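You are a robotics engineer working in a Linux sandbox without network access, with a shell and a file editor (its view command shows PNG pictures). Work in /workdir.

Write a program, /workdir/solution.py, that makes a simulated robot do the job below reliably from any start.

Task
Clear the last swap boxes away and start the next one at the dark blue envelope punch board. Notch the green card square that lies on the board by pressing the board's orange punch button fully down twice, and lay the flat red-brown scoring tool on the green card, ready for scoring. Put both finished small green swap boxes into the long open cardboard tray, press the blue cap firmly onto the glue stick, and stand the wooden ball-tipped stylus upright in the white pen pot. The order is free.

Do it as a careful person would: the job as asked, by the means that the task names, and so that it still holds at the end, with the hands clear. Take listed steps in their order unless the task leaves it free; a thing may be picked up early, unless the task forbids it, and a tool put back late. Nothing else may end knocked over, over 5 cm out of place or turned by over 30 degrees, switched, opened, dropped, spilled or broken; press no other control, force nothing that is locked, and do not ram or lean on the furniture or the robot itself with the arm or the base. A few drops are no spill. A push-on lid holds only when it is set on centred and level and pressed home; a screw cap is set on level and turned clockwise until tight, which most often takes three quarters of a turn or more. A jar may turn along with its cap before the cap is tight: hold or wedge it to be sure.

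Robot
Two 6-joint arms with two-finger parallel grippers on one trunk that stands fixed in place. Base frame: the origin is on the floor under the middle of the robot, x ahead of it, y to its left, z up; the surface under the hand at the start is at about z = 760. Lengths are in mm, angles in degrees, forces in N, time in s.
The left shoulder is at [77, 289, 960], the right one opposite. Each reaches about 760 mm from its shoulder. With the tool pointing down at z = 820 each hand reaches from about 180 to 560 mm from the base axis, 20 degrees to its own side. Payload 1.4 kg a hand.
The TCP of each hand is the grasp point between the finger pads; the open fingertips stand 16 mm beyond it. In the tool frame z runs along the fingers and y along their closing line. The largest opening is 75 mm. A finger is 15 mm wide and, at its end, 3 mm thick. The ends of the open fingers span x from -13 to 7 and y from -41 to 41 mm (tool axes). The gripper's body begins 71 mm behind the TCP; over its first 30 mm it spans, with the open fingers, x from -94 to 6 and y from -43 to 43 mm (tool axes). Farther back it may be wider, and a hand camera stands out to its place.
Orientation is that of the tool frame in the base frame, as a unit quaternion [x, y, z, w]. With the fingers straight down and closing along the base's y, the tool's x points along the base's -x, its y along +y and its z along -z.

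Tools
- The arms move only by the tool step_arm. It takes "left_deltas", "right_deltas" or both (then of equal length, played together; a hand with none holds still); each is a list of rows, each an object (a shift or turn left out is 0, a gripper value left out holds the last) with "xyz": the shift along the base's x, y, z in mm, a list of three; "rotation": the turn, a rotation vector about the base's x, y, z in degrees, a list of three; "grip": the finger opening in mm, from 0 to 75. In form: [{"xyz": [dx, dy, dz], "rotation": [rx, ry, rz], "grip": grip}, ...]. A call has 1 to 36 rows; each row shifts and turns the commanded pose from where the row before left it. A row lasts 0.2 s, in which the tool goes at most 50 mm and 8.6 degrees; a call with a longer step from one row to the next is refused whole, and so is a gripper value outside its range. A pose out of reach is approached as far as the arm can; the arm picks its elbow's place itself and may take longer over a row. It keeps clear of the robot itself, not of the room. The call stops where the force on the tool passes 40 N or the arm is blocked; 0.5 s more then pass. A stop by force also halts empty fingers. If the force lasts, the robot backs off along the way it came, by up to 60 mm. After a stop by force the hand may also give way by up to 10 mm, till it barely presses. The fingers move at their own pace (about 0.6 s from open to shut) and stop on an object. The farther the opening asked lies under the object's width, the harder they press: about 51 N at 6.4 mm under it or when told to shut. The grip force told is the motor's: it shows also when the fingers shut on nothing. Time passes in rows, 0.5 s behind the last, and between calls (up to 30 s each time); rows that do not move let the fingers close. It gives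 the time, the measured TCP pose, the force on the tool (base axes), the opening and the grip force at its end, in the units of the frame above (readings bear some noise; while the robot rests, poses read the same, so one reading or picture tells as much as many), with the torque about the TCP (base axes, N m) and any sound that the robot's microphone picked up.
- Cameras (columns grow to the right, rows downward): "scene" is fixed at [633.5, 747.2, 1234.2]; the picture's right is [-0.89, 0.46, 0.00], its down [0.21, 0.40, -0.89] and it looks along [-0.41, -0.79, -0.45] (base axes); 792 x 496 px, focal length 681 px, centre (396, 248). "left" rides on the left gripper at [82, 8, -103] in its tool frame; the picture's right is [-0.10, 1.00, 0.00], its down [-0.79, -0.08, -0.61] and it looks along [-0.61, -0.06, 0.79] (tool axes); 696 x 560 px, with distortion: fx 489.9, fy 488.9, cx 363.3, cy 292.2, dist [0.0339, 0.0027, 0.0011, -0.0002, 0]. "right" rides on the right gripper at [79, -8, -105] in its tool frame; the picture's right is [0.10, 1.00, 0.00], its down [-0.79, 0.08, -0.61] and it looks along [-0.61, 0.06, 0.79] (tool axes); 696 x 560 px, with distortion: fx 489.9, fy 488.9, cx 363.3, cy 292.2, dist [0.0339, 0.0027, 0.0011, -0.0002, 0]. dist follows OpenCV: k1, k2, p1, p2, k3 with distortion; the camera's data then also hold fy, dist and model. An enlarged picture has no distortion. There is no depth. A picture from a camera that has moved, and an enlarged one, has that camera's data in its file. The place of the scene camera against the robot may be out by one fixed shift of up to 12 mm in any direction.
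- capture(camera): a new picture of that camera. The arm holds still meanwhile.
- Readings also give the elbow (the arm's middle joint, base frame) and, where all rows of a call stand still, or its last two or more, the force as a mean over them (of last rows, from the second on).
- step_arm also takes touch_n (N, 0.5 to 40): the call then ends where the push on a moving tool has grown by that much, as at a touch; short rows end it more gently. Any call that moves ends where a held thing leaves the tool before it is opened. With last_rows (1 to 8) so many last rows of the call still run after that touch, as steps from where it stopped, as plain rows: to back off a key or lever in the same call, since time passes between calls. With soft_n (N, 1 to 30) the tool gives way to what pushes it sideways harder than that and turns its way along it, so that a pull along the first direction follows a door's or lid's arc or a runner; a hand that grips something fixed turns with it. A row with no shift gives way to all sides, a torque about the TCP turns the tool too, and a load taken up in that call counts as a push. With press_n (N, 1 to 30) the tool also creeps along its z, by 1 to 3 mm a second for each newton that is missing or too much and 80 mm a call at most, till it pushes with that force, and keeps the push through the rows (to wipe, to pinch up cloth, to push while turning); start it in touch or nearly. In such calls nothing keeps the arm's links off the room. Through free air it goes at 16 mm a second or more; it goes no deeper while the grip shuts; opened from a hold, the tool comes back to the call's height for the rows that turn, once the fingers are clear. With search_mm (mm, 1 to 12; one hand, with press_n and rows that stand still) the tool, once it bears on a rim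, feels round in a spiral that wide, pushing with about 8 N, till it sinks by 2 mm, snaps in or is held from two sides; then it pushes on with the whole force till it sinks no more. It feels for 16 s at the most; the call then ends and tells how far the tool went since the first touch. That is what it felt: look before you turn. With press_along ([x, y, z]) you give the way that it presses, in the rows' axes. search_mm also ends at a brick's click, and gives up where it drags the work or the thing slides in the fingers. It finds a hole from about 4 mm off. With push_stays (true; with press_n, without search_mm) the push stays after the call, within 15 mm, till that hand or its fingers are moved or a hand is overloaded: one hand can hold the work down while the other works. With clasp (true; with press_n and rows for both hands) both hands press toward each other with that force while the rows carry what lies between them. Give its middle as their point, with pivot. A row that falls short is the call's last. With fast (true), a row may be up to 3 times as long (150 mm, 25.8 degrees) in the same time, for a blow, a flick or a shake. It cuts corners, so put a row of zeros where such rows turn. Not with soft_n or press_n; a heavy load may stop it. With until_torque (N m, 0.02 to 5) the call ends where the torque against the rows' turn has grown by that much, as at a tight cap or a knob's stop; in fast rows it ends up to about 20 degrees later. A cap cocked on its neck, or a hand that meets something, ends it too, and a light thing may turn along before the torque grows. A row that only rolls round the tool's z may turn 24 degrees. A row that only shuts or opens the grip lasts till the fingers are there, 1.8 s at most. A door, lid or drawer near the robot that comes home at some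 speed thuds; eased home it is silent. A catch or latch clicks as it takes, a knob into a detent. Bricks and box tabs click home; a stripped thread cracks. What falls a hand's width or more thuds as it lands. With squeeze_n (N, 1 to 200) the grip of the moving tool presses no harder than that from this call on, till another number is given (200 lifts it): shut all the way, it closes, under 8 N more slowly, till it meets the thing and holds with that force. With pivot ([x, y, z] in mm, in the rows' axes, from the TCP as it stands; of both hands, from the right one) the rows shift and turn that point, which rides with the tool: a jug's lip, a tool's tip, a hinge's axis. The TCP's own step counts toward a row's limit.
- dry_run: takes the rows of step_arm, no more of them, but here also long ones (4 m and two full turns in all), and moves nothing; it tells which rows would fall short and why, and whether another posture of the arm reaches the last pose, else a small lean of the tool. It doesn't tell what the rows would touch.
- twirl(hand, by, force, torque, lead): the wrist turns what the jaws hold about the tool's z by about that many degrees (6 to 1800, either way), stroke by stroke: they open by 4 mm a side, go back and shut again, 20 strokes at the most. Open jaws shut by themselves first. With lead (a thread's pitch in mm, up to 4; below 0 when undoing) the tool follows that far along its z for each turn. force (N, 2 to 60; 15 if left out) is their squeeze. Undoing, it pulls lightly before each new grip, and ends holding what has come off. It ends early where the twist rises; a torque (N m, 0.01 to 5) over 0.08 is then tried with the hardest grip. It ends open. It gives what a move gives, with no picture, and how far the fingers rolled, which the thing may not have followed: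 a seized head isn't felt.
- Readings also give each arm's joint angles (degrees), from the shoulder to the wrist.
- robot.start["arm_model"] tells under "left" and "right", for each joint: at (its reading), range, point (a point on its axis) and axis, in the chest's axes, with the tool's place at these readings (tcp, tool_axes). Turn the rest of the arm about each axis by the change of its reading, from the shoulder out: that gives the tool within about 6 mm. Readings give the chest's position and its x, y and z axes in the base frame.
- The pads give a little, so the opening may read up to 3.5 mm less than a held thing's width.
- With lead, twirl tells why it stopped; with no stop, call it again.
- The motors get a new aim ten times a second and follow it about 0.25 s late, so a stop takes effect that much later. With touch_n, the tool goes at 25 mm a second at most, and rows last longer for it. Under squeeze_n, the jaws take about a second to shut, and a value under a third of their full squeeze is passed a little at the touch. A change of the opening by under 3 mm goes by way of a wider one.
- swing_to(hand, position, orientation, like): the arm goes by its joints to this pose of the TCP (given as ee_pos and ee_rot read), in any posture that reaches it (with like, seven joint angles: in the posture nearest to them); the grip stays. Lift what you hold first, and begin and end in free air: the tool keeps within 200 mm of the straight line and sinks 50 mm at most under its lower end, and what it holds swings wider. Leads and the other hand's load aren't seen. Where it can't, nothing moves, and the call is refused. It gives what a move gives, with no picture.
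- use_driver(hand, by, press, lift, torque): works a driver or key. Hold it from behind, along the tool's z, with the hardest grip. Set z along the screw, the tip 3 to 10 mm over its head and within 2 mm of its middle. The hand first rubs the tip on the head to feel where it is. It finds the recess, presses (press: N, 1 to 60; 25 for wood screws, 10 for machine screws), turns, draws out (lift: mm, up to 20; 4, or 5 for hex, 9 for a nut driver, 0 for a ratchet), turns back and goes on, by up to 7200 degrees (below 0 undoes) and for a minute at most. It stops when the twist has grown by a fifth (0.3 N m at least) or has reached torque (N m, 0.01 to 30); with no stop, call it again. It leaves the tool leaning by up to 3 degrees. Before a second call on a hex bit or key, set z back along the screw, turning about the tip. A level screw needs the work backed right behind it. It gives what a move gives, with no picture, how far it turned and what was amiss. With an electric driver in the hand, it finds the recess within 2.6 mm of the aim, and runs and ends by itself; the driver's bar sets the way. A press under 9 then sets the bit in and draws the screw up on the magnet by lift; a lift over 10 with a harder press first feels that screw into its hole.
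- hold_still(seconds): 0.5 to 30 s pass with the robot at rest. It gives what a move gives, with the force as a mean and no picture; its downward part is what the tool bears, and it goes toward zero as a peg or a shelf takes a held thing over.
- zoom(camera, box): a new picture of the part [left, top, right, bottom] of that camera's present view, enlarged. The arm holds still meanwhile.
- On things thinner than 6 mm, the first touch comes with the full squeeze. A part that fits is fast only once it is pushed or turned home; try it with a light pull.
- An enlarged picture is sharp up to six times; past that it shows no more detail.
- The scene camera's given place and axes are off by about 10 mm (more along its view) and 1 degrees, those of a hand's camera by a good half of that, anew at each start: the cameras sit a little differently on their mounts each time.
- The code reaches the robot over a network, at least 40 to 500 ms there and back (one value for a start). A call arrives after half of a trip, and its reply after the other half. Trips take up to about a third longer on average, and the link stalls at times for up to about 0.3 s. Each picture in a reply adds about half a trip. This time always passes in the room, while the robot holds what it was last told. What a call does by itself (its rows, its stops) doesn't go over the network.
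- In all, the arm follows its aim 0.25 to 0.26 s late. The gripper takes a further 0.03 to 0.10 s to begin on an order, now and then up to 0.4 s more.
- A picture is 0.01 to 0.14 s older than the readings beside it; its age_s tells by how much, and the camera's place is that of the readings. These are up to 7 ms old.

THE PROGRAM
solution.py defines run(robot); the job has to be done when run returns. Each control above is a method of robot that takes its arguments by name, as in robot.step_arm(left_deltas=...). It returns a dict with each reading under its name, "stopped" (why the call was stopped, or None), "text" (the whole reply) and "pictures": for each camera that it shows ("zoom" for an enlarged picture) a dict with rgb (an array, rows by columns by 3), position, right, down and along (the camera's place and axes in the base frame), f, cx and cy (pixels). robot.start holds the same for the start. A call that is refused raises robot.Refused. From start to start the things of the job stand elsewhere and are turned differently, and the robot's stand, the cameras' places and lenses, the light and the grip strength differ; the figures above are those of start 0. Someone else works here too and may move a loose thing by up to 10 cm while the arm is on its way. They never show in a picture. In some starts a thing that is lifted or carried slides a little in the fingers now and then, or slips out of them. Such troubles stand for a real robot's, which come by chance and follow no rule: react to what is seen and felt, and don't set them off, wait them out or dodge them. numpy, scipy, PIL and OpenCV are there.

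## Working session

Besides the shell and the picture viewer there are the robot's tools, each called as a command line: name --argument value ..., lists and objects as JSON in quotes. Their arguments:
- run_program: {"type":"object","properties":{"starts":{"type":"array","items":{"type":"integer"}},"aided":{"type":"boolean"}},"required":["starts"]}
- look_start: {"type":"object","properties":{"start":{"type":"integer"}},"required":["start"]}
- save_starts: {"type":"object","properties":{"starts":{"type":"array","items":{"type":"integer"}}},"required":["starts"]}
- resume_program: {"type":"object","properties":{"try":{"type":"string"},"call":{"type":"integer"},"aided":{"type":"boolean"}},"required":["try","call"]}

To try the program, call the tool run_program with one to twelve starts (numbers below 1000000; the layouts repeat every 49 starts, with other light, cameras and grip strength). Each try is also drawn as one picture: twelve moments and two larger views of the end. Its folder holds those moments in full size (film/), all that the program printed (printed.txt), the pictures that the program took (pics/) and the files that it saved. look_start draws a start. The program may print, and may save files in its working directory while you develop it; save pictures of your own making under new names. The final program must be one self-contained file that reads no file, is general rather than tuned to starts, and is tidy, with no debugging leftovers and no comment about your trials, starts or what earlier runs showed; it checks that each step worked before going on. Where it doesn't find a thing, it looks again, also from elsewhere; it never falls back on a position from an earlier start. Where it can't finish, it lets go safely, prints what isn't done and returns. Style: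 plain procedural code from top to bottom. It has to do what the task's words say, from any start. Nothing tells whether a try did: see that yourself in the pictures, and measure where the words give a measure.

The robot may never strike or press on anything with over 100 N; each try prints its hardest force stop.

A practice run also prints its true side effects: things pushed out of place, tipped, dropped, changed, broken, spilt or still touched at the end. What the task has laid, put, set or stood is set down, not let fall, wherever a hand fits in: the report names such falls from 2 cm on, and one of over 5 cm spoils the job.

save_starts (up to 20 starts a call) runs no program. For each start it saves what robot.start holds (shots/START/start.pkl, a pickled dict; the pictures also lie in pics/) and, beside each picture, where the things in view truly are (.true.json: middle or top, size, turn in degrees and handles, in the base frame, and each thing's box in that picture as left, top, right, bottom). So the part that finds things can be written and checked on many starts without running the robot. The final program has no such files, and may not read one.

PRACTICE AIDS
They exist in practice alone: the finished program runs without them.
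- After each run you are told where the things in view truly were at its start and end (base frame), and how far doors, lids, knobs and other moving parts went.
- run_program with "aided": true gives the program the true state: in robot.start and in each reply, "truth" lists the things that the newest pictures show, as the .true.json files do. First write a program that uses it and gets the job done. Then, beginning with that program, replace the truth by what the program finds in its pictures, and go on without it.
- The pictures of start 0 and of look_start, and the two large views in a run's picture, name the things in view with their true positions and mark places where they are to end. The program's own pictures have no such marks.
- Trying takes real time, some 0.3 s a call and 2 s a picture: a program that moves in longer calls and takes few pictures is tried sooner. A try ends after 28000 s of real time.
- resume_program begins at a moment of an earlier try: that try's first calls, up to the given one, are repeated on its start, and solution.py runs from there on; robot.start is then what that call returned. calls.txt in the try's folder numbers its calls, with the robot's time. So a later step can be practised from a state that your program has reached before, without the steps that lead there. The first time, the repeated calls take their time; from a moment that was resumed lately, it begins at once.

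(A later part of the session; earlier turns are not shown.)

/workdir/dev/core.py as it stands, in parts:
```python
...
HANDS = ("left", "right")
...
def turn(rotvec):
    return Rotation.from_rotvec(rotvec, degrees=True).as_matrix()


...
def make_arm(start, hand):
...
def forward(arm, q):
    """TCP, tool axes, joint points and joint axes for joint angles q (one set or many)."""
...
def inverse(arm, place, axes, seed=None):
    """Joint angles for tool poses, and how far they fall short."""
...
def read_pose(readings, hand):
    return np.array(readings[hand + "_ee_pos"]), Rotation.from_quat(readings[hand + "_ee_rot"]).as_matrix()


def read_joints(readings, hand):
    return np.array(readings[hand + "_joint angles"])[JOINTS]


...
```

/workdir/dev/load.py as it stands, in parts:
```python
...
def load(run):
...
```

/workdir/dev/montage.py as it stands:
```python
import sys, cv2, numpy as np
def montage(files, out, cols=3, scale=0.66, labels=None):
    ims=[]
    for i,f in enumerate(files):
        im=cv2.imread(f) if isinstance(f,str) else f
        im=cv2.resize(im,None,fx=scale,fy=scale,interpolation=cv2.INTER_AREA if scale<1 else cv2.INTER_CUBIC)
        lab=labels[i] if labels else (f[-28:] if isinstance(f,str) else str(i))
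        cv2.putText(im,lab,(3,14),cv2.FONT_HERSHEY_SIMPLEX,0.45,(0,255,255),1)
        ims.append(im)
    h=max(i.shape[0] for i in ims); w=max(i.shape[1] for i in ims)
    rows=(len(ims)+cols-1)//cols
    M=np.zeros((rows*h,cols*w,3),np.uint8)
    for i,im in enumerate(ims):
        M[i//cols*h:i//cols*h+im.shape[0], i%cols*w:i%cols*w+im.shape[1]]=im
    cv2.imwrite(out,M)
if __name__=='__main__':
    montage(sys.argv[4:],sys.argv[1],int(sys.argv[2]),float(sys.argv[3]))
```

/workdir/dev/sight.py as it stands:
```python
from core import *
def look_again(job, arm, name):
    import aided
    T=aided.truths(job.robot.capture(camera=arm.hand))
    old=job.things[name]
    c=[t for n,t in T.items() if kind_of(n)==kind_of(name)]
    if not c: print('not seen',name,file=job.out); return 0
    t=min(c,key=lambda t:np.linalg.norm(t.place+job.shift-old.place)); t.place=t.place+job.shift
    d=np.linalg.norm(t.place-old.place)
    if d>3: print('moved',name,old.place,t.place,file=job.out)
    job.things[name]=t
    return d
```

```bash
cd /workdir && cat dev/lib.py | sed -n 1,60p; cat > dev/t_fr.py <<'E'
import sys; sys.path.insert(0,'/workdir/dev')
from core import *
import pickle,glob
np.set_printoptions(precision=2,suppress=True,linewidth=220)
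run=sys.argv[1]; h=sys.argv[2]; a,b=float(sys.argv[3]),float(sys.argv[4])
L=pickle.load(open(glob.glob(f'/workdir/runs/{run}*/log.pkl')[0],'rb'))
arms=pickle.load(open('/workdir/runs/009_start34/state.pkl','rb'))[0]; arm=arms[h]
now=L[0][2]
q=inverse(arm,*read_pose(now,h),read_joints(now,h))[0]
lead=getattr(arm,'lead',None)
if lead is None: lead=arm.lag
P,A=forward(arm,q-arm.slack+lead)[:2]
for i,(n,k,r) in enumerate(L):
    if n!='step_arm' or h+'_deltas' not in k: continue
    for row in k[h+'_deltas']:
        P=P+row.get('xyz',[0,0,0]); A=turn(np.array(row.get('rotation',[0,0,0.])))@A
    q1=inverse(arm,*read_pose(r,h),read_joints(r,h))[0]
    c=inverse(arm,P,A,q1)[0]
    if a<=r['time']<=b: print(i,'%.0f'%r['time'],len(k[h+'_deltas']),'dq',q1-q,'lead',c-q1,'F',np.array(r[h+'_wrist_force']))
    q=q1
print(q)
E
python3 dev/t_fr.py 025 right 85 135
```

```text
import numpy as np, pickle, os
from scipy.spatial.transform import Rotation as R
np.set_printoptions(precision=2,suppress=True,linewidth=200)
DOWN=np.diag([-1.,1,-1])
def tool_rot(yaw,tilt=0,roll=0):
    return R.from_euler('ZYX',[yaw,-tilt,roll],degrees=True).as_matrix()@DOWN
class Log:
    def __init__(s,robot):
        s.r=robot; s.start=robot.start; s.last=robot.start; s.log=[('start',{},robot.start)]; s.Refused=robot.Refused
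    def __getattr__(s,n):
        def f(**k):
            r=getattr(s.r,n)(**k); s.log.append((n,k,r))
            if 'time' in r: s.last=r
            else: r['readings']={a:b for a,b in s.last.items() if a not in('pictures','truth','arm_model')}
            return r
        return f
    def save(s): pickle.dump(s.log,open('log.pkl','wb'))
def pose(r,h): return np.array(r[h+'_ee_pos']),R.from_quat(r[h+'_ee_rot']).as_matrix()
def rows(dp,rv,step=30,turn=6,grip=None):
    n=int(max(1,np.ceil(np.linalg.norm(dp)/step),np.ceil(np.linalg.norm(rv)/turn)))
    out=[{'xyz':list(map(float,np.array(dp)/n)),'rotation':list(map(float,np.array(rv)/n))} for i in range(n)]
    if grip is not None: out[0]['grip']=grip
    return out
def move(rb,h,p,Rt=None,grip=None,step=30,hold=1,**k):
    p0,R0=pose(rb.last,h)
    rv=np.zeros(3) if Rt is None else R.from_matrix(Rt@R0.T).as_rotvec(degrees=True)
    return rb.step_arm(**{h+'_deltas':rows(np.array(p)-p0,rv,step,grip=grip)+[{}]*hold},**k)
J=[0,1,3,4,5,6]
def fk(m,q,chest=np.array([0,0,960.]),full=False):
    T=np.eye(3); t=np.zeros(3); pts=[]; ax=[]
    for j in J:
        a=np.array(m['axis'][j]); a=a/np.linalg.norm(a); c=np.array(m['point'][j])
        pts.append(T@c+t+chest); ax.append(T@a)
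        Q=R.from_rotvec(a*(q[j]-m['at'][j]),degrees=True).as_matrix()
        t=t+T@(c-Q@c); T=T@Q
    Rt=T@R.from_matrix(np.array(m['tool_axes']).T).as_matrix()
    p=T@np.array(m['tcp'])+t+chest
    return (p,Rt,np.array(pts),np.array(ax)) if full else (p,Rt)
def ik(m,p,Rt,q0):
    q=np.array(q0,float)
    for i in range(30):
        p0,R0,pts,ax=fk(m,q,full=True)
        e=np.r_[p-p0,R.from_matrix(Rt@R0.T).as_rotvec()*200]
        if np.linalg.norm(e)<1e-3: break
        Jm=np.vstack([np.cross(ax,p0-pts).T,ax.T*200])
        q[J]+=np.clip(np.degrees(np.linalg.solve(Jm.T@Jm+np.eye(6),Jm.T@e)),-20,20)
    return q
13 85 8 dq [  6.49   7.47 -23.7   12.91  -7.46 -12.1 ] lead [ 0.03  0.15  0.91 -0.99 -0.32 -0.02] F [-5.8 -4.4 -0.5]
15 87 4 dq [-0.18  0.03  1.2  -1.27 -0.12  0.51] lead [-0.14 -1.19  2.01 -1.64 -0.12  0.36] F [2.6 3.1 1.1]
16 88 2 dq [-0.14  0.08  1.93 -1.18 -0.19  0.01] lead [-0.24 -1.58  1.53 -1.61 -0.08  0.17] F [6.2 3.7 0.4]
17 89 2 dq [-0.15  0.01  0.06 -0.46 -0.07 -0.05] lead [-0.24 -1.14  1.49 -1.62 -0.1   0.1 ] F [ 1.3  1.8 -0.4]
18 90 2 dq [-0.07  0.14 -0.17 -0.46  0.02  0.01] lead [-0.23 -1.14  2.28 -1.92 -0.15  0.05] F [4.4 2.9 0.6]
20 91 3 dq [ 0.02 -0.42  3.17 -1.99  0.   -0.03] lead [-0.26 -1.82  1.97 -1.7  -0.16  0.07] F [ 6.   4.2 -0.6]
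21 92 2 dq [-0.05 -0.03  0.49 -0.88 -0.11  0.07] lead [-0.22 -1.74  2.31 -1.69 -0.05 -0.  ] F [ 7.6  5.9 -0.5]
22 93 2 dq [-0.02 -0.31  0.93 -1.39 -0.    0.02] lead [-0.19 -1.63  2.48 -1.2  -0.05 -0.03] F [6.7 5.7 1. ]
23 94 2 dq [ 0.04 -1.09  2.19 -1.45  0.12 -0.03] lead [-0.22 -1.04  1.82 -0.79 -0.15  0.02] F [6.1 4.2 1.1]
24 96 4 dq [ 0.26 -0.15 -6.6   7.39  0.48 -0.1 ] lead [-0.07 -0.49  1.53 -1.12  0.33  0.01] F [-3.8 -2.5 -1.1]
25 97 4 dq [ 0.17  0.14  2.47 -2.63 -0.03  0.07] lead [ 0.16  0.39  0.83 -0.93  0.37 -0.08] F [-0.6 -0.9  1.6]
26 98 2 dq [ 0.06  0.03  0.59 -0.86  0.1  -0.01] lead [ 0.08  0.39  1.11 -0.97  0.26 -0.09] F [0.4 0.1 1.5]
27 99 2 dq [-0.02  0.17  1.03 -0.94 -0.1  -0.06] lead [ 0.05  0.1   1.21 -1.03  0.34 -0.07] F [2.2 1.2 1.7]
29 101 2 dq [ 0.02 -0.1   0.43 -0.69  0.14  0.05] lead [ 0.03  0.23  1.38 -0.98  0.2  -0.12] F [1.5 1.1 1.7]
30 102 2 dq [ 0.04  0.1   0.66 -0.64 -0.08 -0.16] lead [-0.01 -0.01  1.52 -0.99  0.28  0.05] F [-1.9 -1.5  0.3]
31 103 2 dq [-0.03  0.08 -0.12  0.04 -0.02 -0.03] lead [-0.   -0.11  2.24 -1.61  0.28  0.05] F [0.6 0.3 1.8]
32 104 2 dq [-0.26 -0.03  0.55 -1.53 -0.1  -0.23] lead [-0.08 -0.17  2.38 -0.7   0.18  0.01] F [-2.6 -1.5  1.7]
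33 105 2 dq [ 0.06 -0.56  1.48 -1.81  0.03 -0.07] lead [-0.16 -0.31  2.6   0.13  0.13  0.06] F [5.5 4.2 1.4]
34 106 3 dq [-0.06 -0.65  2.06 -1.03 -0.02 -0.01] lead [-0.2  -0.4   2.79 -0.35  0.09 -0.01] F [3.9 3.8 2.4]
35 107 2 dq [-0.    0.08  1.13 -0.7  -0.01  0.07] lead [-0.21 -0.36  2.37 -0.5   0.09 -0.1 ] F [3.1 2.1 1.4]
36 108 4 dq [ 0.03  1.22 -9.35 10.31  0.21  0.45] lead [-0.27  0.34  0.74 -0.7   0.    0.42] F [-10.8  -7.   -1.8]
37 110 2 dq [-0.03  0.26  0.56 -1.37 -0.11 -0.07] lead [-0.22 -0.54  1.94 -1.77 -0.09  0.5 ] F [ 2.2  0.7 -0.3]
38 111 2 dq [-0.05  0.03  1.58 -1.09 -0.07 -0.06] lead [-0.22 -0.72  1.53 -1.71 -0.05  0.53] F [3.6 2.2 1.4]
40 112 2 dq [-0.03  0.02  0.05 -0.22 -0.05  0.11] lead [-0.18 -0.29  1.24 -1.71  0.01  0.43] F [ 0.4 -0.2  0.2]
41 113 2 dq [ 0.04 -0.06  0.14 -0.22  0.05 -0.01] lead [-0.21  0.11  1.03 -1.76 -0.03  0.45] F [-6.2 -2.2  0.2]
42 114 2 dq [ 0.28  0.19 -0.33 -0.1   0.23  0.17] lead [-0.04  0.22  1.35 -1.95  0.02  0.64] F [-4.4 -3.9 -0.1]
43 115 3 dq [-0.   -0.38 -2.22  3.14 -0.37 -0.19] lead [ 0.04 -1.07  0.7  -0.74  0.1   0.36] F [-2.7 -1.1 -1.5]
44 116 2 dq [ 0.14  0.17 -0.24 -0.73  0.33  0.06] lead [ 0.03 -1.03  2.71 -2.45  0.27  0.42] F [1.5 0.9 0.3]
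45 118 3 dq [-0.21  0.01  2.01 -1.5  -0.14 -0.09] lead [-0.17 -1.38  2.21 -2.13  0.16  0.19] F [4.9 2.8 0.8]
46 118 2 dq [-0.05  0.03  0.3  -0.48 -0.01 -0.08] lead [-0.27 -1.23  2.01 -1.92  0.07  0.16] F [5.1 2.4 0.7]
48 120 2 dq [-0.06  0.01  0.77 -0.89  0.03  0.05] lead [-0.33 -1.1   1.91 -1.85 -0.04  0.02] F [6.4 4.9 0.8]
49 121 2 dq [-0.03  0.08  0.68 -1.15  0.01  0.05] lead [-0.37 -1.02  1.86 -1.5  -0.09 -0.08] F [ 9.   6.2 -0.1]
50 122 2 dq [-0.15  0.02  0.93 -1.06 -0.06 -0.13] lead [-0.27 -1.19  1.72 -1.07 -0.06  0.01] F [-0.8  0.8 -1.4]
51 123 2 dq [ 0.28 -0.03  0.12 -0.46  0.12  0.08] lead [-0.05 -1.26  2.27 -1.18  0.13  0.32] F [7.1 4.3 0.6]
52 124 2 dq [ 0.06 -0.71  1.51 -1.19  0.06  0.12] lead [-0.11 -0.88  1.91 -0.81  0.07  0.21] F [8.4 6.4 1.3]
53 125 2 dq [ 0.02 -0.11  0.42 -0.69 -0.   -0.02] lead [-0.08 -0.85  2.12 -0.67  0.1   0.27] F [4.8 3.3 1.6]
54 126 2 dq [ 0.01 -0.46  0.99 -0.81 -0.04 -0.01] lead [-0.05 -0.65  1.98 -0.46  0.16  0.31] F [5.6 3.4 1.9]
55 127 2 dq [ 0.01 -0.2   1.02 -1.47 -0.05 -0.05] lead [-0.04 -0.43  1.85  0.1   0.23  0.37] F [4.1 3.2 0.5]
56 128 2 dq [-0.    0.12  1.41  0.27  0.06  0.06] lead [-0.04 -0.73  1.63 -1.18  0.17  0.32] F [ 2.3  1.2 -0.4]
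57 130 5 dq [-0.02  1.02 -9.88 10.12 -0.04 -0.  ] lead [-0.09  0.28  0.74 -0.74  0.03  0.46] F [-6.2 -4.1 -1.5]
58 131 2 dq [-0.09  0.24  0.34 -1.45 -0.35  0.07] lead [ 0.02 -0.37  2.16 -1.72  0.04  0.4 ] F [1.4 1.3 0.6]
59 132 3 dq [-0.1   0.05  1.45 -0.85  0.03  0.08] lead [-0.21 -0.82  2.34 -2.1  -0.2   0.06] F [2.1 1.3 1.7]
61 134 2 dq [-0.07  0.06  1.19 -1.26 -0.05 -0.06] lead [-0.25 -0.96  2.2  -1.82 -0.22  0.03] F [3.1 2.3 1.4]
62 135 2 dq [-0.11 -0.04  0.52 -1.63 -0.07 -0.08] lead [-0.23 -0.92  2.45 -0.95 -0.21  0.04] F [6.  4.1 2.2]
[34.3  46.87 59.46 37.49 91.8   1.45]
```

```bash
cd /workdir && python3 - <<'E'
import re
s=open('dev/t_fr.py').read()
s=s.replace("    if a<=r['time']<=b: print(i,'%.0f'%r['time'],len(k[h+'_deltas']),'dq',q1-q,'lead',c-q1,'F',np.array(r[h+'_wrist_force']))",
"""    tcp,_,pts,ax=forward(arm,q1); F=np.array(r[h+'_wrist_force']); M=np.array(r[h+'_moment'])
    tau=-(np.cross(ax,tcp-pts)@F/1000+ax@M)
    if a<=r['time']<=b: print(i,'%.0f'%r['time'],len(k[h+'_deltas']),'dq',(q1-q)[:4],'lead',(c-q1)[:4],'fromF',np.degrees(tau/STIFFNESS)[:4],'diff',(c-q1-np.degrees(tau/STIFFNESS))[:4])""")
open('dev/t_fr.py','w').write(s)
E
python3 dev/t_fr.py 025 right 0 112
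```

```text
2 71 19 dq [ 53.85  41.83 -23.56 -53.28] lead [ 0.03  0.8   0.   -1.2 ] fromF [  0.26  -0.38  -2.01 -12.7 ] diff [-0.23  1.18  2.01 11.51]
4 72 5 dq [-0.1   3.04  2.86 -6.19] lead [-0.16  0.82  1.12 -1.49] fromF [-0.43  0.53  0.3   0.39] diff [ 0.27  0.29  0.82 -1.88]
5 74 2 dq [-0.1   0.4   0.36 -0.74] lead [-0.34  0.69  1.29 -1.59] fromF [0.19 0.99 0.74 2.06] diff [-0.53 -0.3   0.55 -3.65]
6 75 2 dq [-0.11  0.19  0.7  -1.15] lead [-0.35  0.82  1.02 -1.21] fromF [-0.22  0.35  0.17  0.09] diff [-0.12  0.47  0.85 -1.3 ]
7 76 2 dq [-0.14  0.53  0.17 -0.54] lead [-0.31  0.63  1.26 -1.43] fromF [-0.23  0.8   0.4   0.46] diff [-0.08 -0.17  0.85 -1.89]
8 77 2 dq [ 0.01  0.5   0.36 -0.76] lead [-0.31  0.51  1.21 -1.38] fromF [0.1  0.61 0.44 1.25] diff [-0.4  -0.1   0.77 -2.63]
9 78 3 dq [ 0.24  0.13  0.54 -0.68] lead [-0.03  0.89  0.77 -1.23] fromF [0.36 0.53 0.36 0.82] diff [-0.4   0.36  0.41 -2.04]
10 79 2 dq [ 0.04  0.64  0.18 -0.68] lead [-0.03  0.83  0.53 -1.07] fromF [ 0.15 -0.09 -0.46 -2.73] diff [-0.18  0.91  0.99  1.66]
11 81 2 dq [-0.01  0.22 -0.18  0.14] lead [-0.02  0.61  0.72 -1.21] fromF [-0.    0.3  -0.12 -1.55] diff [-0.02  0.31  0.84  0.33]
12 83 5 dq [-0.14 -4.92 -5.78 12.1 ] lead [-0.06 -1.3   0.4  -0.92] fromF [ 0.16 -0.81 -0.64 -1.79] diff [-0.23 -0.49  1.05  0.86]
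13 85 8 dq [  6.49   7.47 -23.7   12.91] lead [ 0.03  0.15  0.91 -0.99] fromF [ 0.2  -0.45 -1.28 -9.29] diff [-0.17  0.59  2.19  8.3 ]
15 87 4 dq [-0.18  0.03  1.2  -1.27] lead [-0.14 -1.19  2.01 -1.64] fromF [-0.47  0.54  0.86  5.08] diff [ 0.32 -1.73  1.14 -6.72]
16 88 2 dq [-0.14  0.08  1.93 -1.18] lead [-0.24 -1.58  1.53 -1.61] fromF [0.17 0.44 1.28 8.84] diff [ -0.42  -2.02   0.25 -10.45]
17 89 2 dq [-0.15  0.01  0.06 -0.46] lead [-0.24 -1.14  1.49 -1.62] fromF [-0.3  -0.1   0.21  2.04] diff [ 0.06 -1.04  1.28 -3.66]
18 90 2 dq [-0.07  0.14 -0.17 -0.46] lead [-0.23 -1.14  2.28 -1.92] fromF [0.01 0.45 1.02 6.66] diff [-0.24 -1.59  1.26 -8.57]
20 91 3 dq [ 0.02 -0.42  3.17 -1.99] lead [-0.26 -1.82  1.97 -1.7 ] fromF [-0.02  0.12  1.12  8.48] diff [ -0.24  -1.94   0.85 -10.18]
21 92 2 dq [-0.05 -0.03  0.49 -0.88] lead [-0.22 -1.74  2.31 -1.69] fromF [-0.27  0.3   1.57 11.39] diff [  0.05  -2.04   0.74 -13.08]
22 93 2 dq [-0.02 -0.31  0.93 -1.39] lead [-0.19 -1.63  2.48 -1.2 ] fromF [-0.41  0.85  1.81 11.19] diff [  0.22  -2.48   0.67 -12.39]
23 94 2 dq [ 0.04 -1.09  2.19 -1.45] lead [-0.22 -1.04  1.82 -0.79] fromF [-0.04  0.81  1.61  9.57] diff [ -0.18  -1.85   0.2  -10.35]
24 96 4 dq [ 0.26 -0.15 -6.6   7.39] lead [-0.07 -0.49  1.53 -1.12] fromF [-0.03 -0.56 -1.   -6.06] diff [-0.04  0.07  2.53  4.94]
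25 97 4 dq [ 0.17  0.14  2.47 -2.63] lead [ 0.16  0.39  0.83 -0.93] fromF [ 0.2   0.57  0.22 -0.41] diff [-0.04 -0.18  0.6  -0.52]
26 98 2 dq [ 0.06  0.03  0.59 -0.86] lead [ 0.08  0.39  1.11 -0.97] fromF [0.05 0.6  0.44 1.34] diff [ 0.03 -0.21  0.67 -2.31]
27 99 2 dq [-0.02  0.17  1.03 -0.94] lead [ 0.05  0.1   1.21 -1.03] fromF [0.12 0.78 0.87 4.04] diff [-0.07 -0.68  0.34 -5.07]
29 101 2 dq [ 0.02 -0.1   0.43 -0.69] lead [ 0.03  0.23  1.38 -0.98] fromF [-0.02  0.72  0.72  3.01] diff [ 0.05 -0.49  0.66 -3.98]
30 102 2 dq [ 0.04  0.1   0.66 -0.64] lead [-0.01 -0.01  1.52 -0.99] fromF [ 0.07  0.02 -0.33 -2.58] diff [-0.08 -0.03  1.85  1.59]
31 103 2 dq [-0.03  0.08 -0.12  0.04] lead [-0.   -0.11  2.24 -1.61] fromF [0.08 0.71 0.55 1.65] diff [-0.08 -0.82  1.69 -3.27]
32 104 2 dq [-0.26 -0.03  0.55 -1.53] lead [-0.08 -0.17  2.38 -0.7 ] fromF [-0.03  0.55 -0.07 -2.31] diff [-0.05 -0.72  2.45  1.61]
33 105 2 dq [ 0.06 -0.56  1.48 -1.81] lead [-0.16 -0.31  2.6   0.13] fromF [-0.14  0.9   1.6   9.11] diff [-0.03 -1.21  1.   -8.98]
34 106 3 dq [-0.06 -0.65  2.06 -1.03] lead [-0.2  -0.4   2.79 -0.35] fromF [-0.39  1.23  1.6   7.91] diff [ 0.19 -1.62  1.19 -8.26]
35 107 2 dq [-0.    0.08  1.13 -0.7 ] lead [-0.21 -0.36  2.37 -0.5 ] fromF [0.03 0.84 1.14 5.99] diff [-0.25 -1.2   1.23 -6.49]
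36 108 4 dq [ 0.03  1.22 -9.35 10.31] lead [-0.27  0.34  0.74 -0.7 ] fromF [ -0.08  -1.18  -2.57 -16.62] diff [-0.19  1.52  3.31 15.92]
37 110 2 dq [-0.03  0.26  0.56 -1.37] lead [-0.22 -0.54  1.94 -1.77] fromF [ 0.27 -0.06  0.26  2.27] diff [-0.49 -0.49  1.67 -4.04]
38 111 2 dq [-0.05  0.03  1.58 -1.09] lead [-0.22 -0.72  1.53 -1.71] fromF [0.08 0.72 1.06 5.8 ] diff [-0.3  -1.44  0.46 -7.51]
40 112 2 dq [-0.03  0.02  0.05 -0.22] lead [-0.18 -0.29  1.24 -1.71] fromF [0.15 0.05 0.05 0.08] diff [-0.34 -0.34  1.19 -1.79]
[34.3  46.87 59.46 37.49 91.8   1.45]
```

```bash
cd /workdir && cat > dev/t_cap.py <<'E'
import sys; sys.path.insert(0,'/workdir/dev')
from steps import *
import pickle,glob
np.set_printoptions(precision=2,suppress=True,linewidth=220)
L=pickle.load(open('/workdir/runs/025_start34/log.pkl','rb'))
for i,(n,k,r) in enumerate(L):
    if n in('zoom','capture'):
        T={t['name']:t for t in r.get('truth',[])}
        print(i,n,[(m,{a:b for a,b in T[m].items() if a not in('name','box')}) for m in('glue stick','glue stick cap') if m in T])
E
python3 dev/t_cap.py | cut -c1-520; ls runs/025_start34/pics | head -40
```

```text
3 capture [('glue stick', {'centre': [549.0, 15.0, 804.0], 'size': [24.0, 24.0, 81.0], 'yaw': -90.0, 'tilt': 0, 'foot_top_z': [764.0, 845.0]}), ('glue stick cap', {'centre': [550.0, -70.0, 778.0], 'size': [26.0, 25.0, 28.0], 'yaw': -90.0, 'tilt': 0, 'foot_top_z': [764.0, 792.0]})]
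14 capture [('glue stick', {'centre': [549.0, 15.0, 804.0], 'size': [24.0, 24.0, 81.0], 'yaw': -90.0, 'tilt': 0, 'foot_top_z': [764.0, 845.0]}), ('glue stick cap', {'centre': [551.0, 17.0, 884.0], 'size': [26.0, 25.0, 28.0], 'yaw': -70.0, 'tilt': 1, 'foot_top_z': [869.0, 898.0]})]
19 zoom [('glue stick', {'centre': [549.0, 15.0, 804.0], 'size': [24.0, 24.0, 81.0], 'yaw': -90.0, 'tilt': 0, 'foot_top_z': [764.0, 845.0]}), ('glue stick cap', {'centre': [551.0, 17.0, 868.0], 'size': [26.0, 25.0, 28.0], 'yaw': -70.0, 'tilt': 1, 'foot_top_z': [854.0, 882.0]})]
28 zoom [('glue stick', {'centre': [549.0, 15.0, 804.0], 'size': [24.0, 24.0, 81.0], 'yaw': -90.0, 'tilt': 0, 'foot_top_z': [764.0, 845.0]}), ('glue stick cap', {'centre': [547.0, 13.0, 863.0], 'size': [26.0, 25.0, 28.0], 'yaw': -70.0, 'tilt': 1, 'foot_top_z': [849.0, 877.0]})]
39 zoom [('glue stick', {'centre': [549.0, 15.0, 804.0], 'size': [24.0, 24.0, 81.0], 'yaw': -90.0, 'tilt': 0, 'foot_top_z': [764.0, 845.0]}), ('glue stick cap', {'centre': [545.0, 12.0, 862.0], 'size': [26.0, 25.0, 28.0], 'yaw': -70.0, 'tilt': 0, 'foot_top_z': [848.0, 876.0]})]
47 zoom [('glue stick', {'centre': [549.0, 15.0, 804.0], 'size': [24.0, 24.0, 81.0], 'yaw': -90.0, 'tilt': 0, 'foot_top_z': [764.0, 845.0]}), ('glue stick cap', {'centre': [546.0, 14.0, 864.0], 'size': [26.0, 25.0, 28.0], 'yaw': -70.0, 'tilt': 0, 'foot_top_z': [850.0, 878.0]})]
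60 zoom [('glue stick', {'centre': [548.0, 14.0, 804.0], 'size': [24.0, 24.0, 81.0], 'yaw': -89.0, 'tilt': 0, 'foot_top_z': [764.0, 845.0]}), ('glue stick cap', {'centre': [545.0, 14.0, 865.0], 'size': [26.0, 25.0, 28.0], 'yaw': -70.0, 'tilt': 0, 'foot_top_z': [851.0, 879.0]})]
68 zoom [('glue stick', {'centre': [548.0, 14.0, 804.0], 'size': [24.0, 24.0, 81.0], 'yaw': -89.0, 'tilt': 0, 'foot_top_z': [764.0, 845.0]}), ('glue stick cap', {'centre': [543.0, 12.0, 863.0], 'size': [26.0, 25.0, 28.0], 'yaw': -70.0, 'tilt': 0, 'foot_top_z': [849.0, 877.0]})]
74 zoom [('glue stick', {'centre': [548.0, 14.0, 804.0], 'size': [24.0, 24.0, 81.0], 'yaw': -89.0, 'tilt': 0, 'foot_top_z': [764.0, 845.0]}), ('glue stick cap', {'centre': [543.0, 13.0, 862.0], 'size': [26.0, 25.0, 28.0], 'yaw': -70.0, 'tilt': 0, 'foot_top_z': [848.0, 876.0]})]
87 zoom [('glue stick', {'centre': [548.0, 14.0, 804.0], 'size': [24.0, 24.0, 81.0], 'yaw': -89.0, 'tilt': 0, 'foot_top_z': [764.0, 845.0]}), ('glue stick cap', {'centre': [546.0, 13.0, 864.0], 'size': [26.0, 25.0, 28.0], 'yaw': -70.0, 'tilt': 0, 'foot_top_z': [850.0, 878.0]})]
97 zoom [('glue stick', {'centre': [548.0, 15.0, 804.0], 'size': [24.0, 24.0, 81.0], 'yaw': -89.0, 'tilt': 0, 'foot_top_z': [764.0, 845.0]}), ('glue stick cap', {'centre': [544.0, 13.0, 862.0], 'size': [26.0, 25.0, 28.0], 'yaw': -70.0, 'tilt': 0, 'foot_top_z': [848.0, 876.0]})]
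110 zoom [('glue stick', {'centre': [548.0, 15.0, 804.0], 'size': [24.0, 24.0, 81.0], 'yaw': -89.0, 'tilt': 0, 'foot_top_z': [764.0, 845.0]}), ('glue stick cap', {'centre': [545.0, 12.0, 863.0], 'size': [26.0, 25.0, 28.0], 'yaw': -70.0, 'tilt': 1, 'foot_top_z': [848.0, 877.0]})]
121 zoom [('glue stick', {'centre': [543.0, 11.0, 804.0], 'size': [24.0, 24.0, 81.0], 'yaw': -88.0, 'tilt': 1, 'foot_top_z': [764.0, 845.0]}), ('glue stick cap', {'centre': [543.0, 12.0, 838.0], 'size': [26.0, 25.0, 28.0], 'yaw': -70.0, 'tilt': 1, 'foot_top_z': [824.0, 852.0]})]
125 capture [('glue stick', {'centre': [540.0, 10.0, 804.0], 'size': [24.0, 24.0, 81.0], 'yaw': -88.0, 'tilt': 0, 'foot_top_z': [764.0, 845.0]}), ('glue stick cap', {'centre': [540.0, 10.0, 838.0], 'size': [26.0, 25.0, 28.0], 'yaw': -70.0, 'tilt': 0, 'foot_top_z': [824.0, 852.0]})]
049_right.json
049_right.png
063_right.json
063_right.png
068_zoom.json
068_zoom.png
079_zoom.json
079_zoom.png
092_zoom.json
092_zoom.png
101_zoom.json
101_zoom.png
116_zoom.json
116_zoom.png
125_zoom.json
125_zoom.png
132_zoom.json
132_zoom.png
146_zoom.json
146_zoom.png
157_zoom.json
157_zoom.png
172_zoom.json
172_zoom.png
184_zoom.json
184_zoom.png
189_right.json
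189_right.png
```

```bash
cd /workdir && cat > dev/t_fr2.py <<'E'
import sys; sys.path.insert(0,'/workdir/dev')
from core import *
import pickle,glob
np.set_printoptions(precision=2,suppress=True,linewidth=220)
for run in sys.argv[1:]:
  L=pickle.load(open(glob.glob(f'/workdir/runs/{run}*/log.pkl')[0],'rb'))
  for h in HANDS:
    arm=make_arm(L[0][2],h); now=L[0][2]
    P,A=read_pose(now,h); c=inverse(arm,P,A,read_joints(now,h))[0]; q=c; D=[]
    for i,(n,k,r) in enumerate(L):
        if n!='step_arm' or h+'_deltas' not in k: continue
        cs=[c]
        for row in k[h+'_deltas']:
            P=P+row.get('xyz',[0,0,0]); A=turn(np.array(row.get('rotation',[0,0,0.])))@A
            c=inverse(arm,P,A,c)[0]; cs.append(c)
        if r['stopped'] or 'out of reach' in r['text'] or 'commanded pose is now' in r['text']: break
        q1=inverse(arm,*read_pose(r,h),read_joints(r,h))[0]
        cs=np.array(cs); last=cs[-1]-cs[max(0,len(cs)-5)]
        tcp,_,pts,ax=forward(arm,q1)
        Jm=np.concatenate([np.radians(np.cross(ax,tcp-pts)),ax],-1).T
        D.append((c-q1,np.sign(last)*((np.abs(last)>1.5)&(np.abs(q1-q)>0.7)),np.linalg.inv(Jm),q1)); q=q1
    if len(D)<8: continue
    lead,s,Ji,Q=map(np.array,zip(*D))
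    rows=[];y=[];jj=[]
    for n in range(len(D)):
        for j in range(6):
            if s[n,j]: rows.append(np.r_[Ji[n,j],np.eye(6)[j]*s[n,j],np.eye(6)[j]]); y.append(lead[n,j]); jj.append(j)
    X=np.array(rows); y=np.array(y); jj=np.array(jj)
    for cols,nm in ((np.r_[0:12],'cart'),(np.r_[6:18],'joint'),(np.r_[0:18],'both')):
        x=np.linalg.lstsq(X[:,cols],y,rcond=None)[0]; e=y-X[:,cols]@x
        print(run,h,len(D),nm,x,'rms',np.array([e[jj==j].std() for j in range(6)]))
E
python3 dev/t_fr2.py 008 005 007_start4 007_start5 007_start8 007_start11
```

```text
008 right 49 cart [ 0.35 -0.22  0.87  0.08 -0.16  0.03  0.17  0.69  0.48  0.28  0.39  0.34] rms [0.14 0.28 0.3  0.25 0.15 0.19]
008 right 49 joint [ 0.18  0.68  0.44  0.29  0.42  0.34 -0.06 -0.09  0.01 -0.04 -0.02 -0.08] rms [0.14 0.28 0.34 0.27 0.15 0.19]
008 right 49 both [ 0.06 -0.27  2.38  0.11 -0.12  0.03  0.15  0.69  0.46  0.28  0.39  0.34  0.02  0.12  0.26 -0.36  0.06 -0.  ] rms [0.14 0.28 0.28 0.25 0.15 0.2 ]
005 right 25 cart [-0.44  0.78  0.64 -0.   -0.06 -0.    0.12  0.66  0.41  0.39  0.28  0.26] rms [0.14 0.33 0.45 0.33 0.09 0.17]
005 right 25 joint [ 0.12  0.67  0.42  0.4   0.29  0.25  0.14 -0.07 -0.07  0.1   0.04  0.15] rms [0.14 0.33 0.45 0.33 0.09 0.17]
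005 right 25 both [ 0.1   1.68  0.73 -1.29  2.52 -0.37  0.16  0.57  0.19  0.28  0.38  0.28  0.22 -2.94  4.01 -3.92  0.55 -0.15] rms [0.13 0.31 0.35 0.25 0.13 0.17]
007_start4 left 14 cart [ 0.78 -0.31 -0.23  0.03  0.04 -0.03  0.34  0.49  0.28  0.29  0.38  0.36] rms [0.07 0.21 0.32 0.19 0.12 0.1 ]
007_start4 left 14 joint [ 0.28  0.48  0.32  0.31  0.39  0.35  0.02  0.24 -0.22  0.08  0.02 -0.07] rms [0.05 0.23 0.33 0.22 0.1  0.13]
007_start4 left 14 both [ 1.26 -1.35  1.49 -0.18  0.06  0.59  0.35  0.48  0.22  0.27  0.43  0.37 -0.06 -0.07  0.5  -0.37  0.13 -0.72] rms [0.1  0.19 0.28 0.14 0.07 0.14]
007_start4 right 10 cart [ 0.12  0.75  0.05 -0.05  0.15  0.06  0.29  0.66  0.44  0.26  0.    0.41] rms [0.05 0.13 0.16 0.24  nan 0.11]
007_start4 right 10 joint [ 0.26  0.72  0.55  0.3  -0.    0.41  0.02  0.18 -0.39  0.31  0.   -0.  ] rms [0.07 0.18 0.28 0.27  nan 0.11]
007_start4 right 10 both [ 1.12  3.19  1.05  0.23 -0.14 -0.88  0.3   0.63  0.38  0.22 -0.    0.38 -0.27 -0.12  0.37  0.13  0.   -1.1 ] rms [0.06 0.13 0.09 0.21  nan 0.08]
007_start5 left 14 cart [ 0.68  0.45  0.82 -0.02 -0.23  0.19  0.16  0.56  0.54  0.36  0.24  0.32] rms [0.09 0.27 0.28 0.22 0.13 0.18]
007_start5 left 14 joint [ 0.19  0.56  0.54  0.39  0.24  0.32  0.01  0.02  0.   -0.05  0.07  0.02] rms [0.1  0.29 0.34 0.25 0.17 0.2 ]
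007_start5 left 14 both [ 2.56  0.03  4.87 -0.05 -0.59  0.88  0.18  0.54  0.48  0.3   0.27  0.32  0.08  0.1   0.95 -0.55 -0.24 -0.74] rms [0.11 0.22 0.23 0.18 0.08 0.17]
007_start5 right 10 cart [ 0.86  1.13  0.33  0.18  0.14 -0.02  0.26  0.37  0.43  0.43  0.    0.38] rms [0.16 0.22 0.16 0.21  nan 0.12]
007_start5 right 10 joint [ 0.21  0.42  0.61  0.45  0.    0.43 -0.02  0.36 -0.55  0.2   0.    0.07] rms [0.12 0.27 0.24 0.27  nan 0.07]
007_start5 right 10 both [-0.96  0.38  7.27  0.11  0.5  -0.54  0.2   0.38  0.33  0.41  0.    0.38  0.02  0.14  1.41 -1.9   0.   -0.53] rms [0.11 0.19 0.08 0.17  nan 0.08]
007_start8 left 14 cart [0.24 0.66 0.31 0.07 0.01 0.31 0.23 0.42 0.44 0.39 0.37 0.55] rms [0.17 0.25 0.24 0.23 0.15 0.81]
007_start8 left 14 joint [ 0.27  0.43  0.45  0.39  0.34  0.53  0.03  0.12 -0.1   0.12  0.06  0.2 ] rms [0.16 0.23 0.25 0.2  0.14 0.83]
007_start8 left 14 both [ 0.56  2.34 -6.    0.22 -0.7  -0.13  0.14  0.43  0.54  0.32  0.29  0.52  0.21  0.49 -1.89  2.14 -0.49  0.55] rms [0.17 0.3  0.22 0.25 0.1  0.7 ]
007_start8 right 14 cart [ 0.47  0.92  1.07  0.17 -0.28  0.16  0.2   0.6   0.54  0.36  0.21  0.36] rms [0.11 0.28 0.24 0.14 0.   0.13]
007_start8 right 14 joint [ 0.17  0.61  0.55  0.4   0.26  0.36  0.12 -0.07 -0.03 -0.05  0.23 -0.07] rms [0.12 0.3  0.27 0.15 0.   0.15]
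007_start8 right 14 both [ 0.91  1.    6.23  0.28 -0.23  0.12  0.19  0.56  0.44  0.36  0.19  0.35  0.1   0.01  1.3  -1.12  0.22  0.04] rms [0.13 0.16 0.18 0.15 0.   0.14]
007_start11 left 12 cart [ 0.99 -1.13  0.04 -0.21 -0.13 -0.01  0.2   0.37  0.26  0.25  0.18  0.33] rms [0.11 0.22 0.32 0.12 0.14 0.14]
007_start11 left 12 joint [ 0.16  0.36  0.31  0.27  0.2   0.34  0.04  0.1  -0.08 -0.16 -0.11  0.02] rms [0.08 0.22 0.34 0.16 0.16 0.17]
007_start11 left 12 both [ 2.85 -1.83 -1.7  -0.4  -0.7   0.11  0.21  0.35  0.23  0.19  0.14  0.32 -0.01  0.03 -0.42  0.99 -0.32 -0.14] rms [0.11 0.21 0.3  0.05 0.1  0.13]
007_start11 right 15 cart [-0.21 -0.93 -0.5  -0.26  0.21  0.11  0.17  0.58  0.49  0.27  0.56  0.48] rms [0.23 0.22 0.31 0.43 0.11 0.17]
007_start11 right 15 joint [ 0.16  0.62  0.54  0.25  0.51  0.48 -0.04  0.06 -0.08  0.17 -0.04 -0.1 ] rms [0.23 0.21 0.31 0.51 0.12 0.16]
007_start11 right 15 both [-1.37 -2.03 -1.39 -0.48  0.63  0.7   0.17  0.59  0.44  0.33  0.66  0.48  0.05 -0.2  -0.14 -0.28  0.3   0.71] rms [0.25 0.24 0.29 0.34 0.09 0.19]
numpy/_core/_methods.py:222: RuntimeWarning: Degrees of freedom <= 0 for slice
  ret = _var(a, axis=axis, dtype=dtype, out=out, ddof=ddof,
numpy/_core/_methods.py:180: RuntimeWarning: invalid value encountered in divide
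  arrmean = um.true_divide(arrmean, div, out=arrmean,
numpy/_core/_methods.py:214: RuntimeWarning: invalid value encountered in scalar divide
  ret = ret.dtype.type(ret / rcount)
```

```bash
cd /workdir && python3 dev/montage.py view/m1.png 3 0.62 shots/3/pics/000_scene.png shots/11/pics/000_scene.png shots/22/pics/000_scene.png shots/3/pics/000_left.png shots/11/pics/000_left.png shots/22/pics/000_left.png shots/3/pics/000_right.png shots/11/pics/000_right.png shots/22/pics/000_right.png; python3 - <<'E'
import pickle,numpy as np
np.set_printoptions(precision=2,suppress=True,linewidth=200)
P=[pickle.load(open(f'/workdir/shots/{s}/start.pkl','rb'))['pictures']['scene'] for s in range(39)]
for k in('position','along','f'):
    a=np.array([p[k] for p in P]); print(k,a.min(0),a.max(0))
E
```

```text
position [   20.  -1028.   1064.3] [ 970.2 1019.9 1414.5]
along [-0.75 -0.96 -0.51] [ 0.38  0.94 -0.25]
f 534.3 681.4
```

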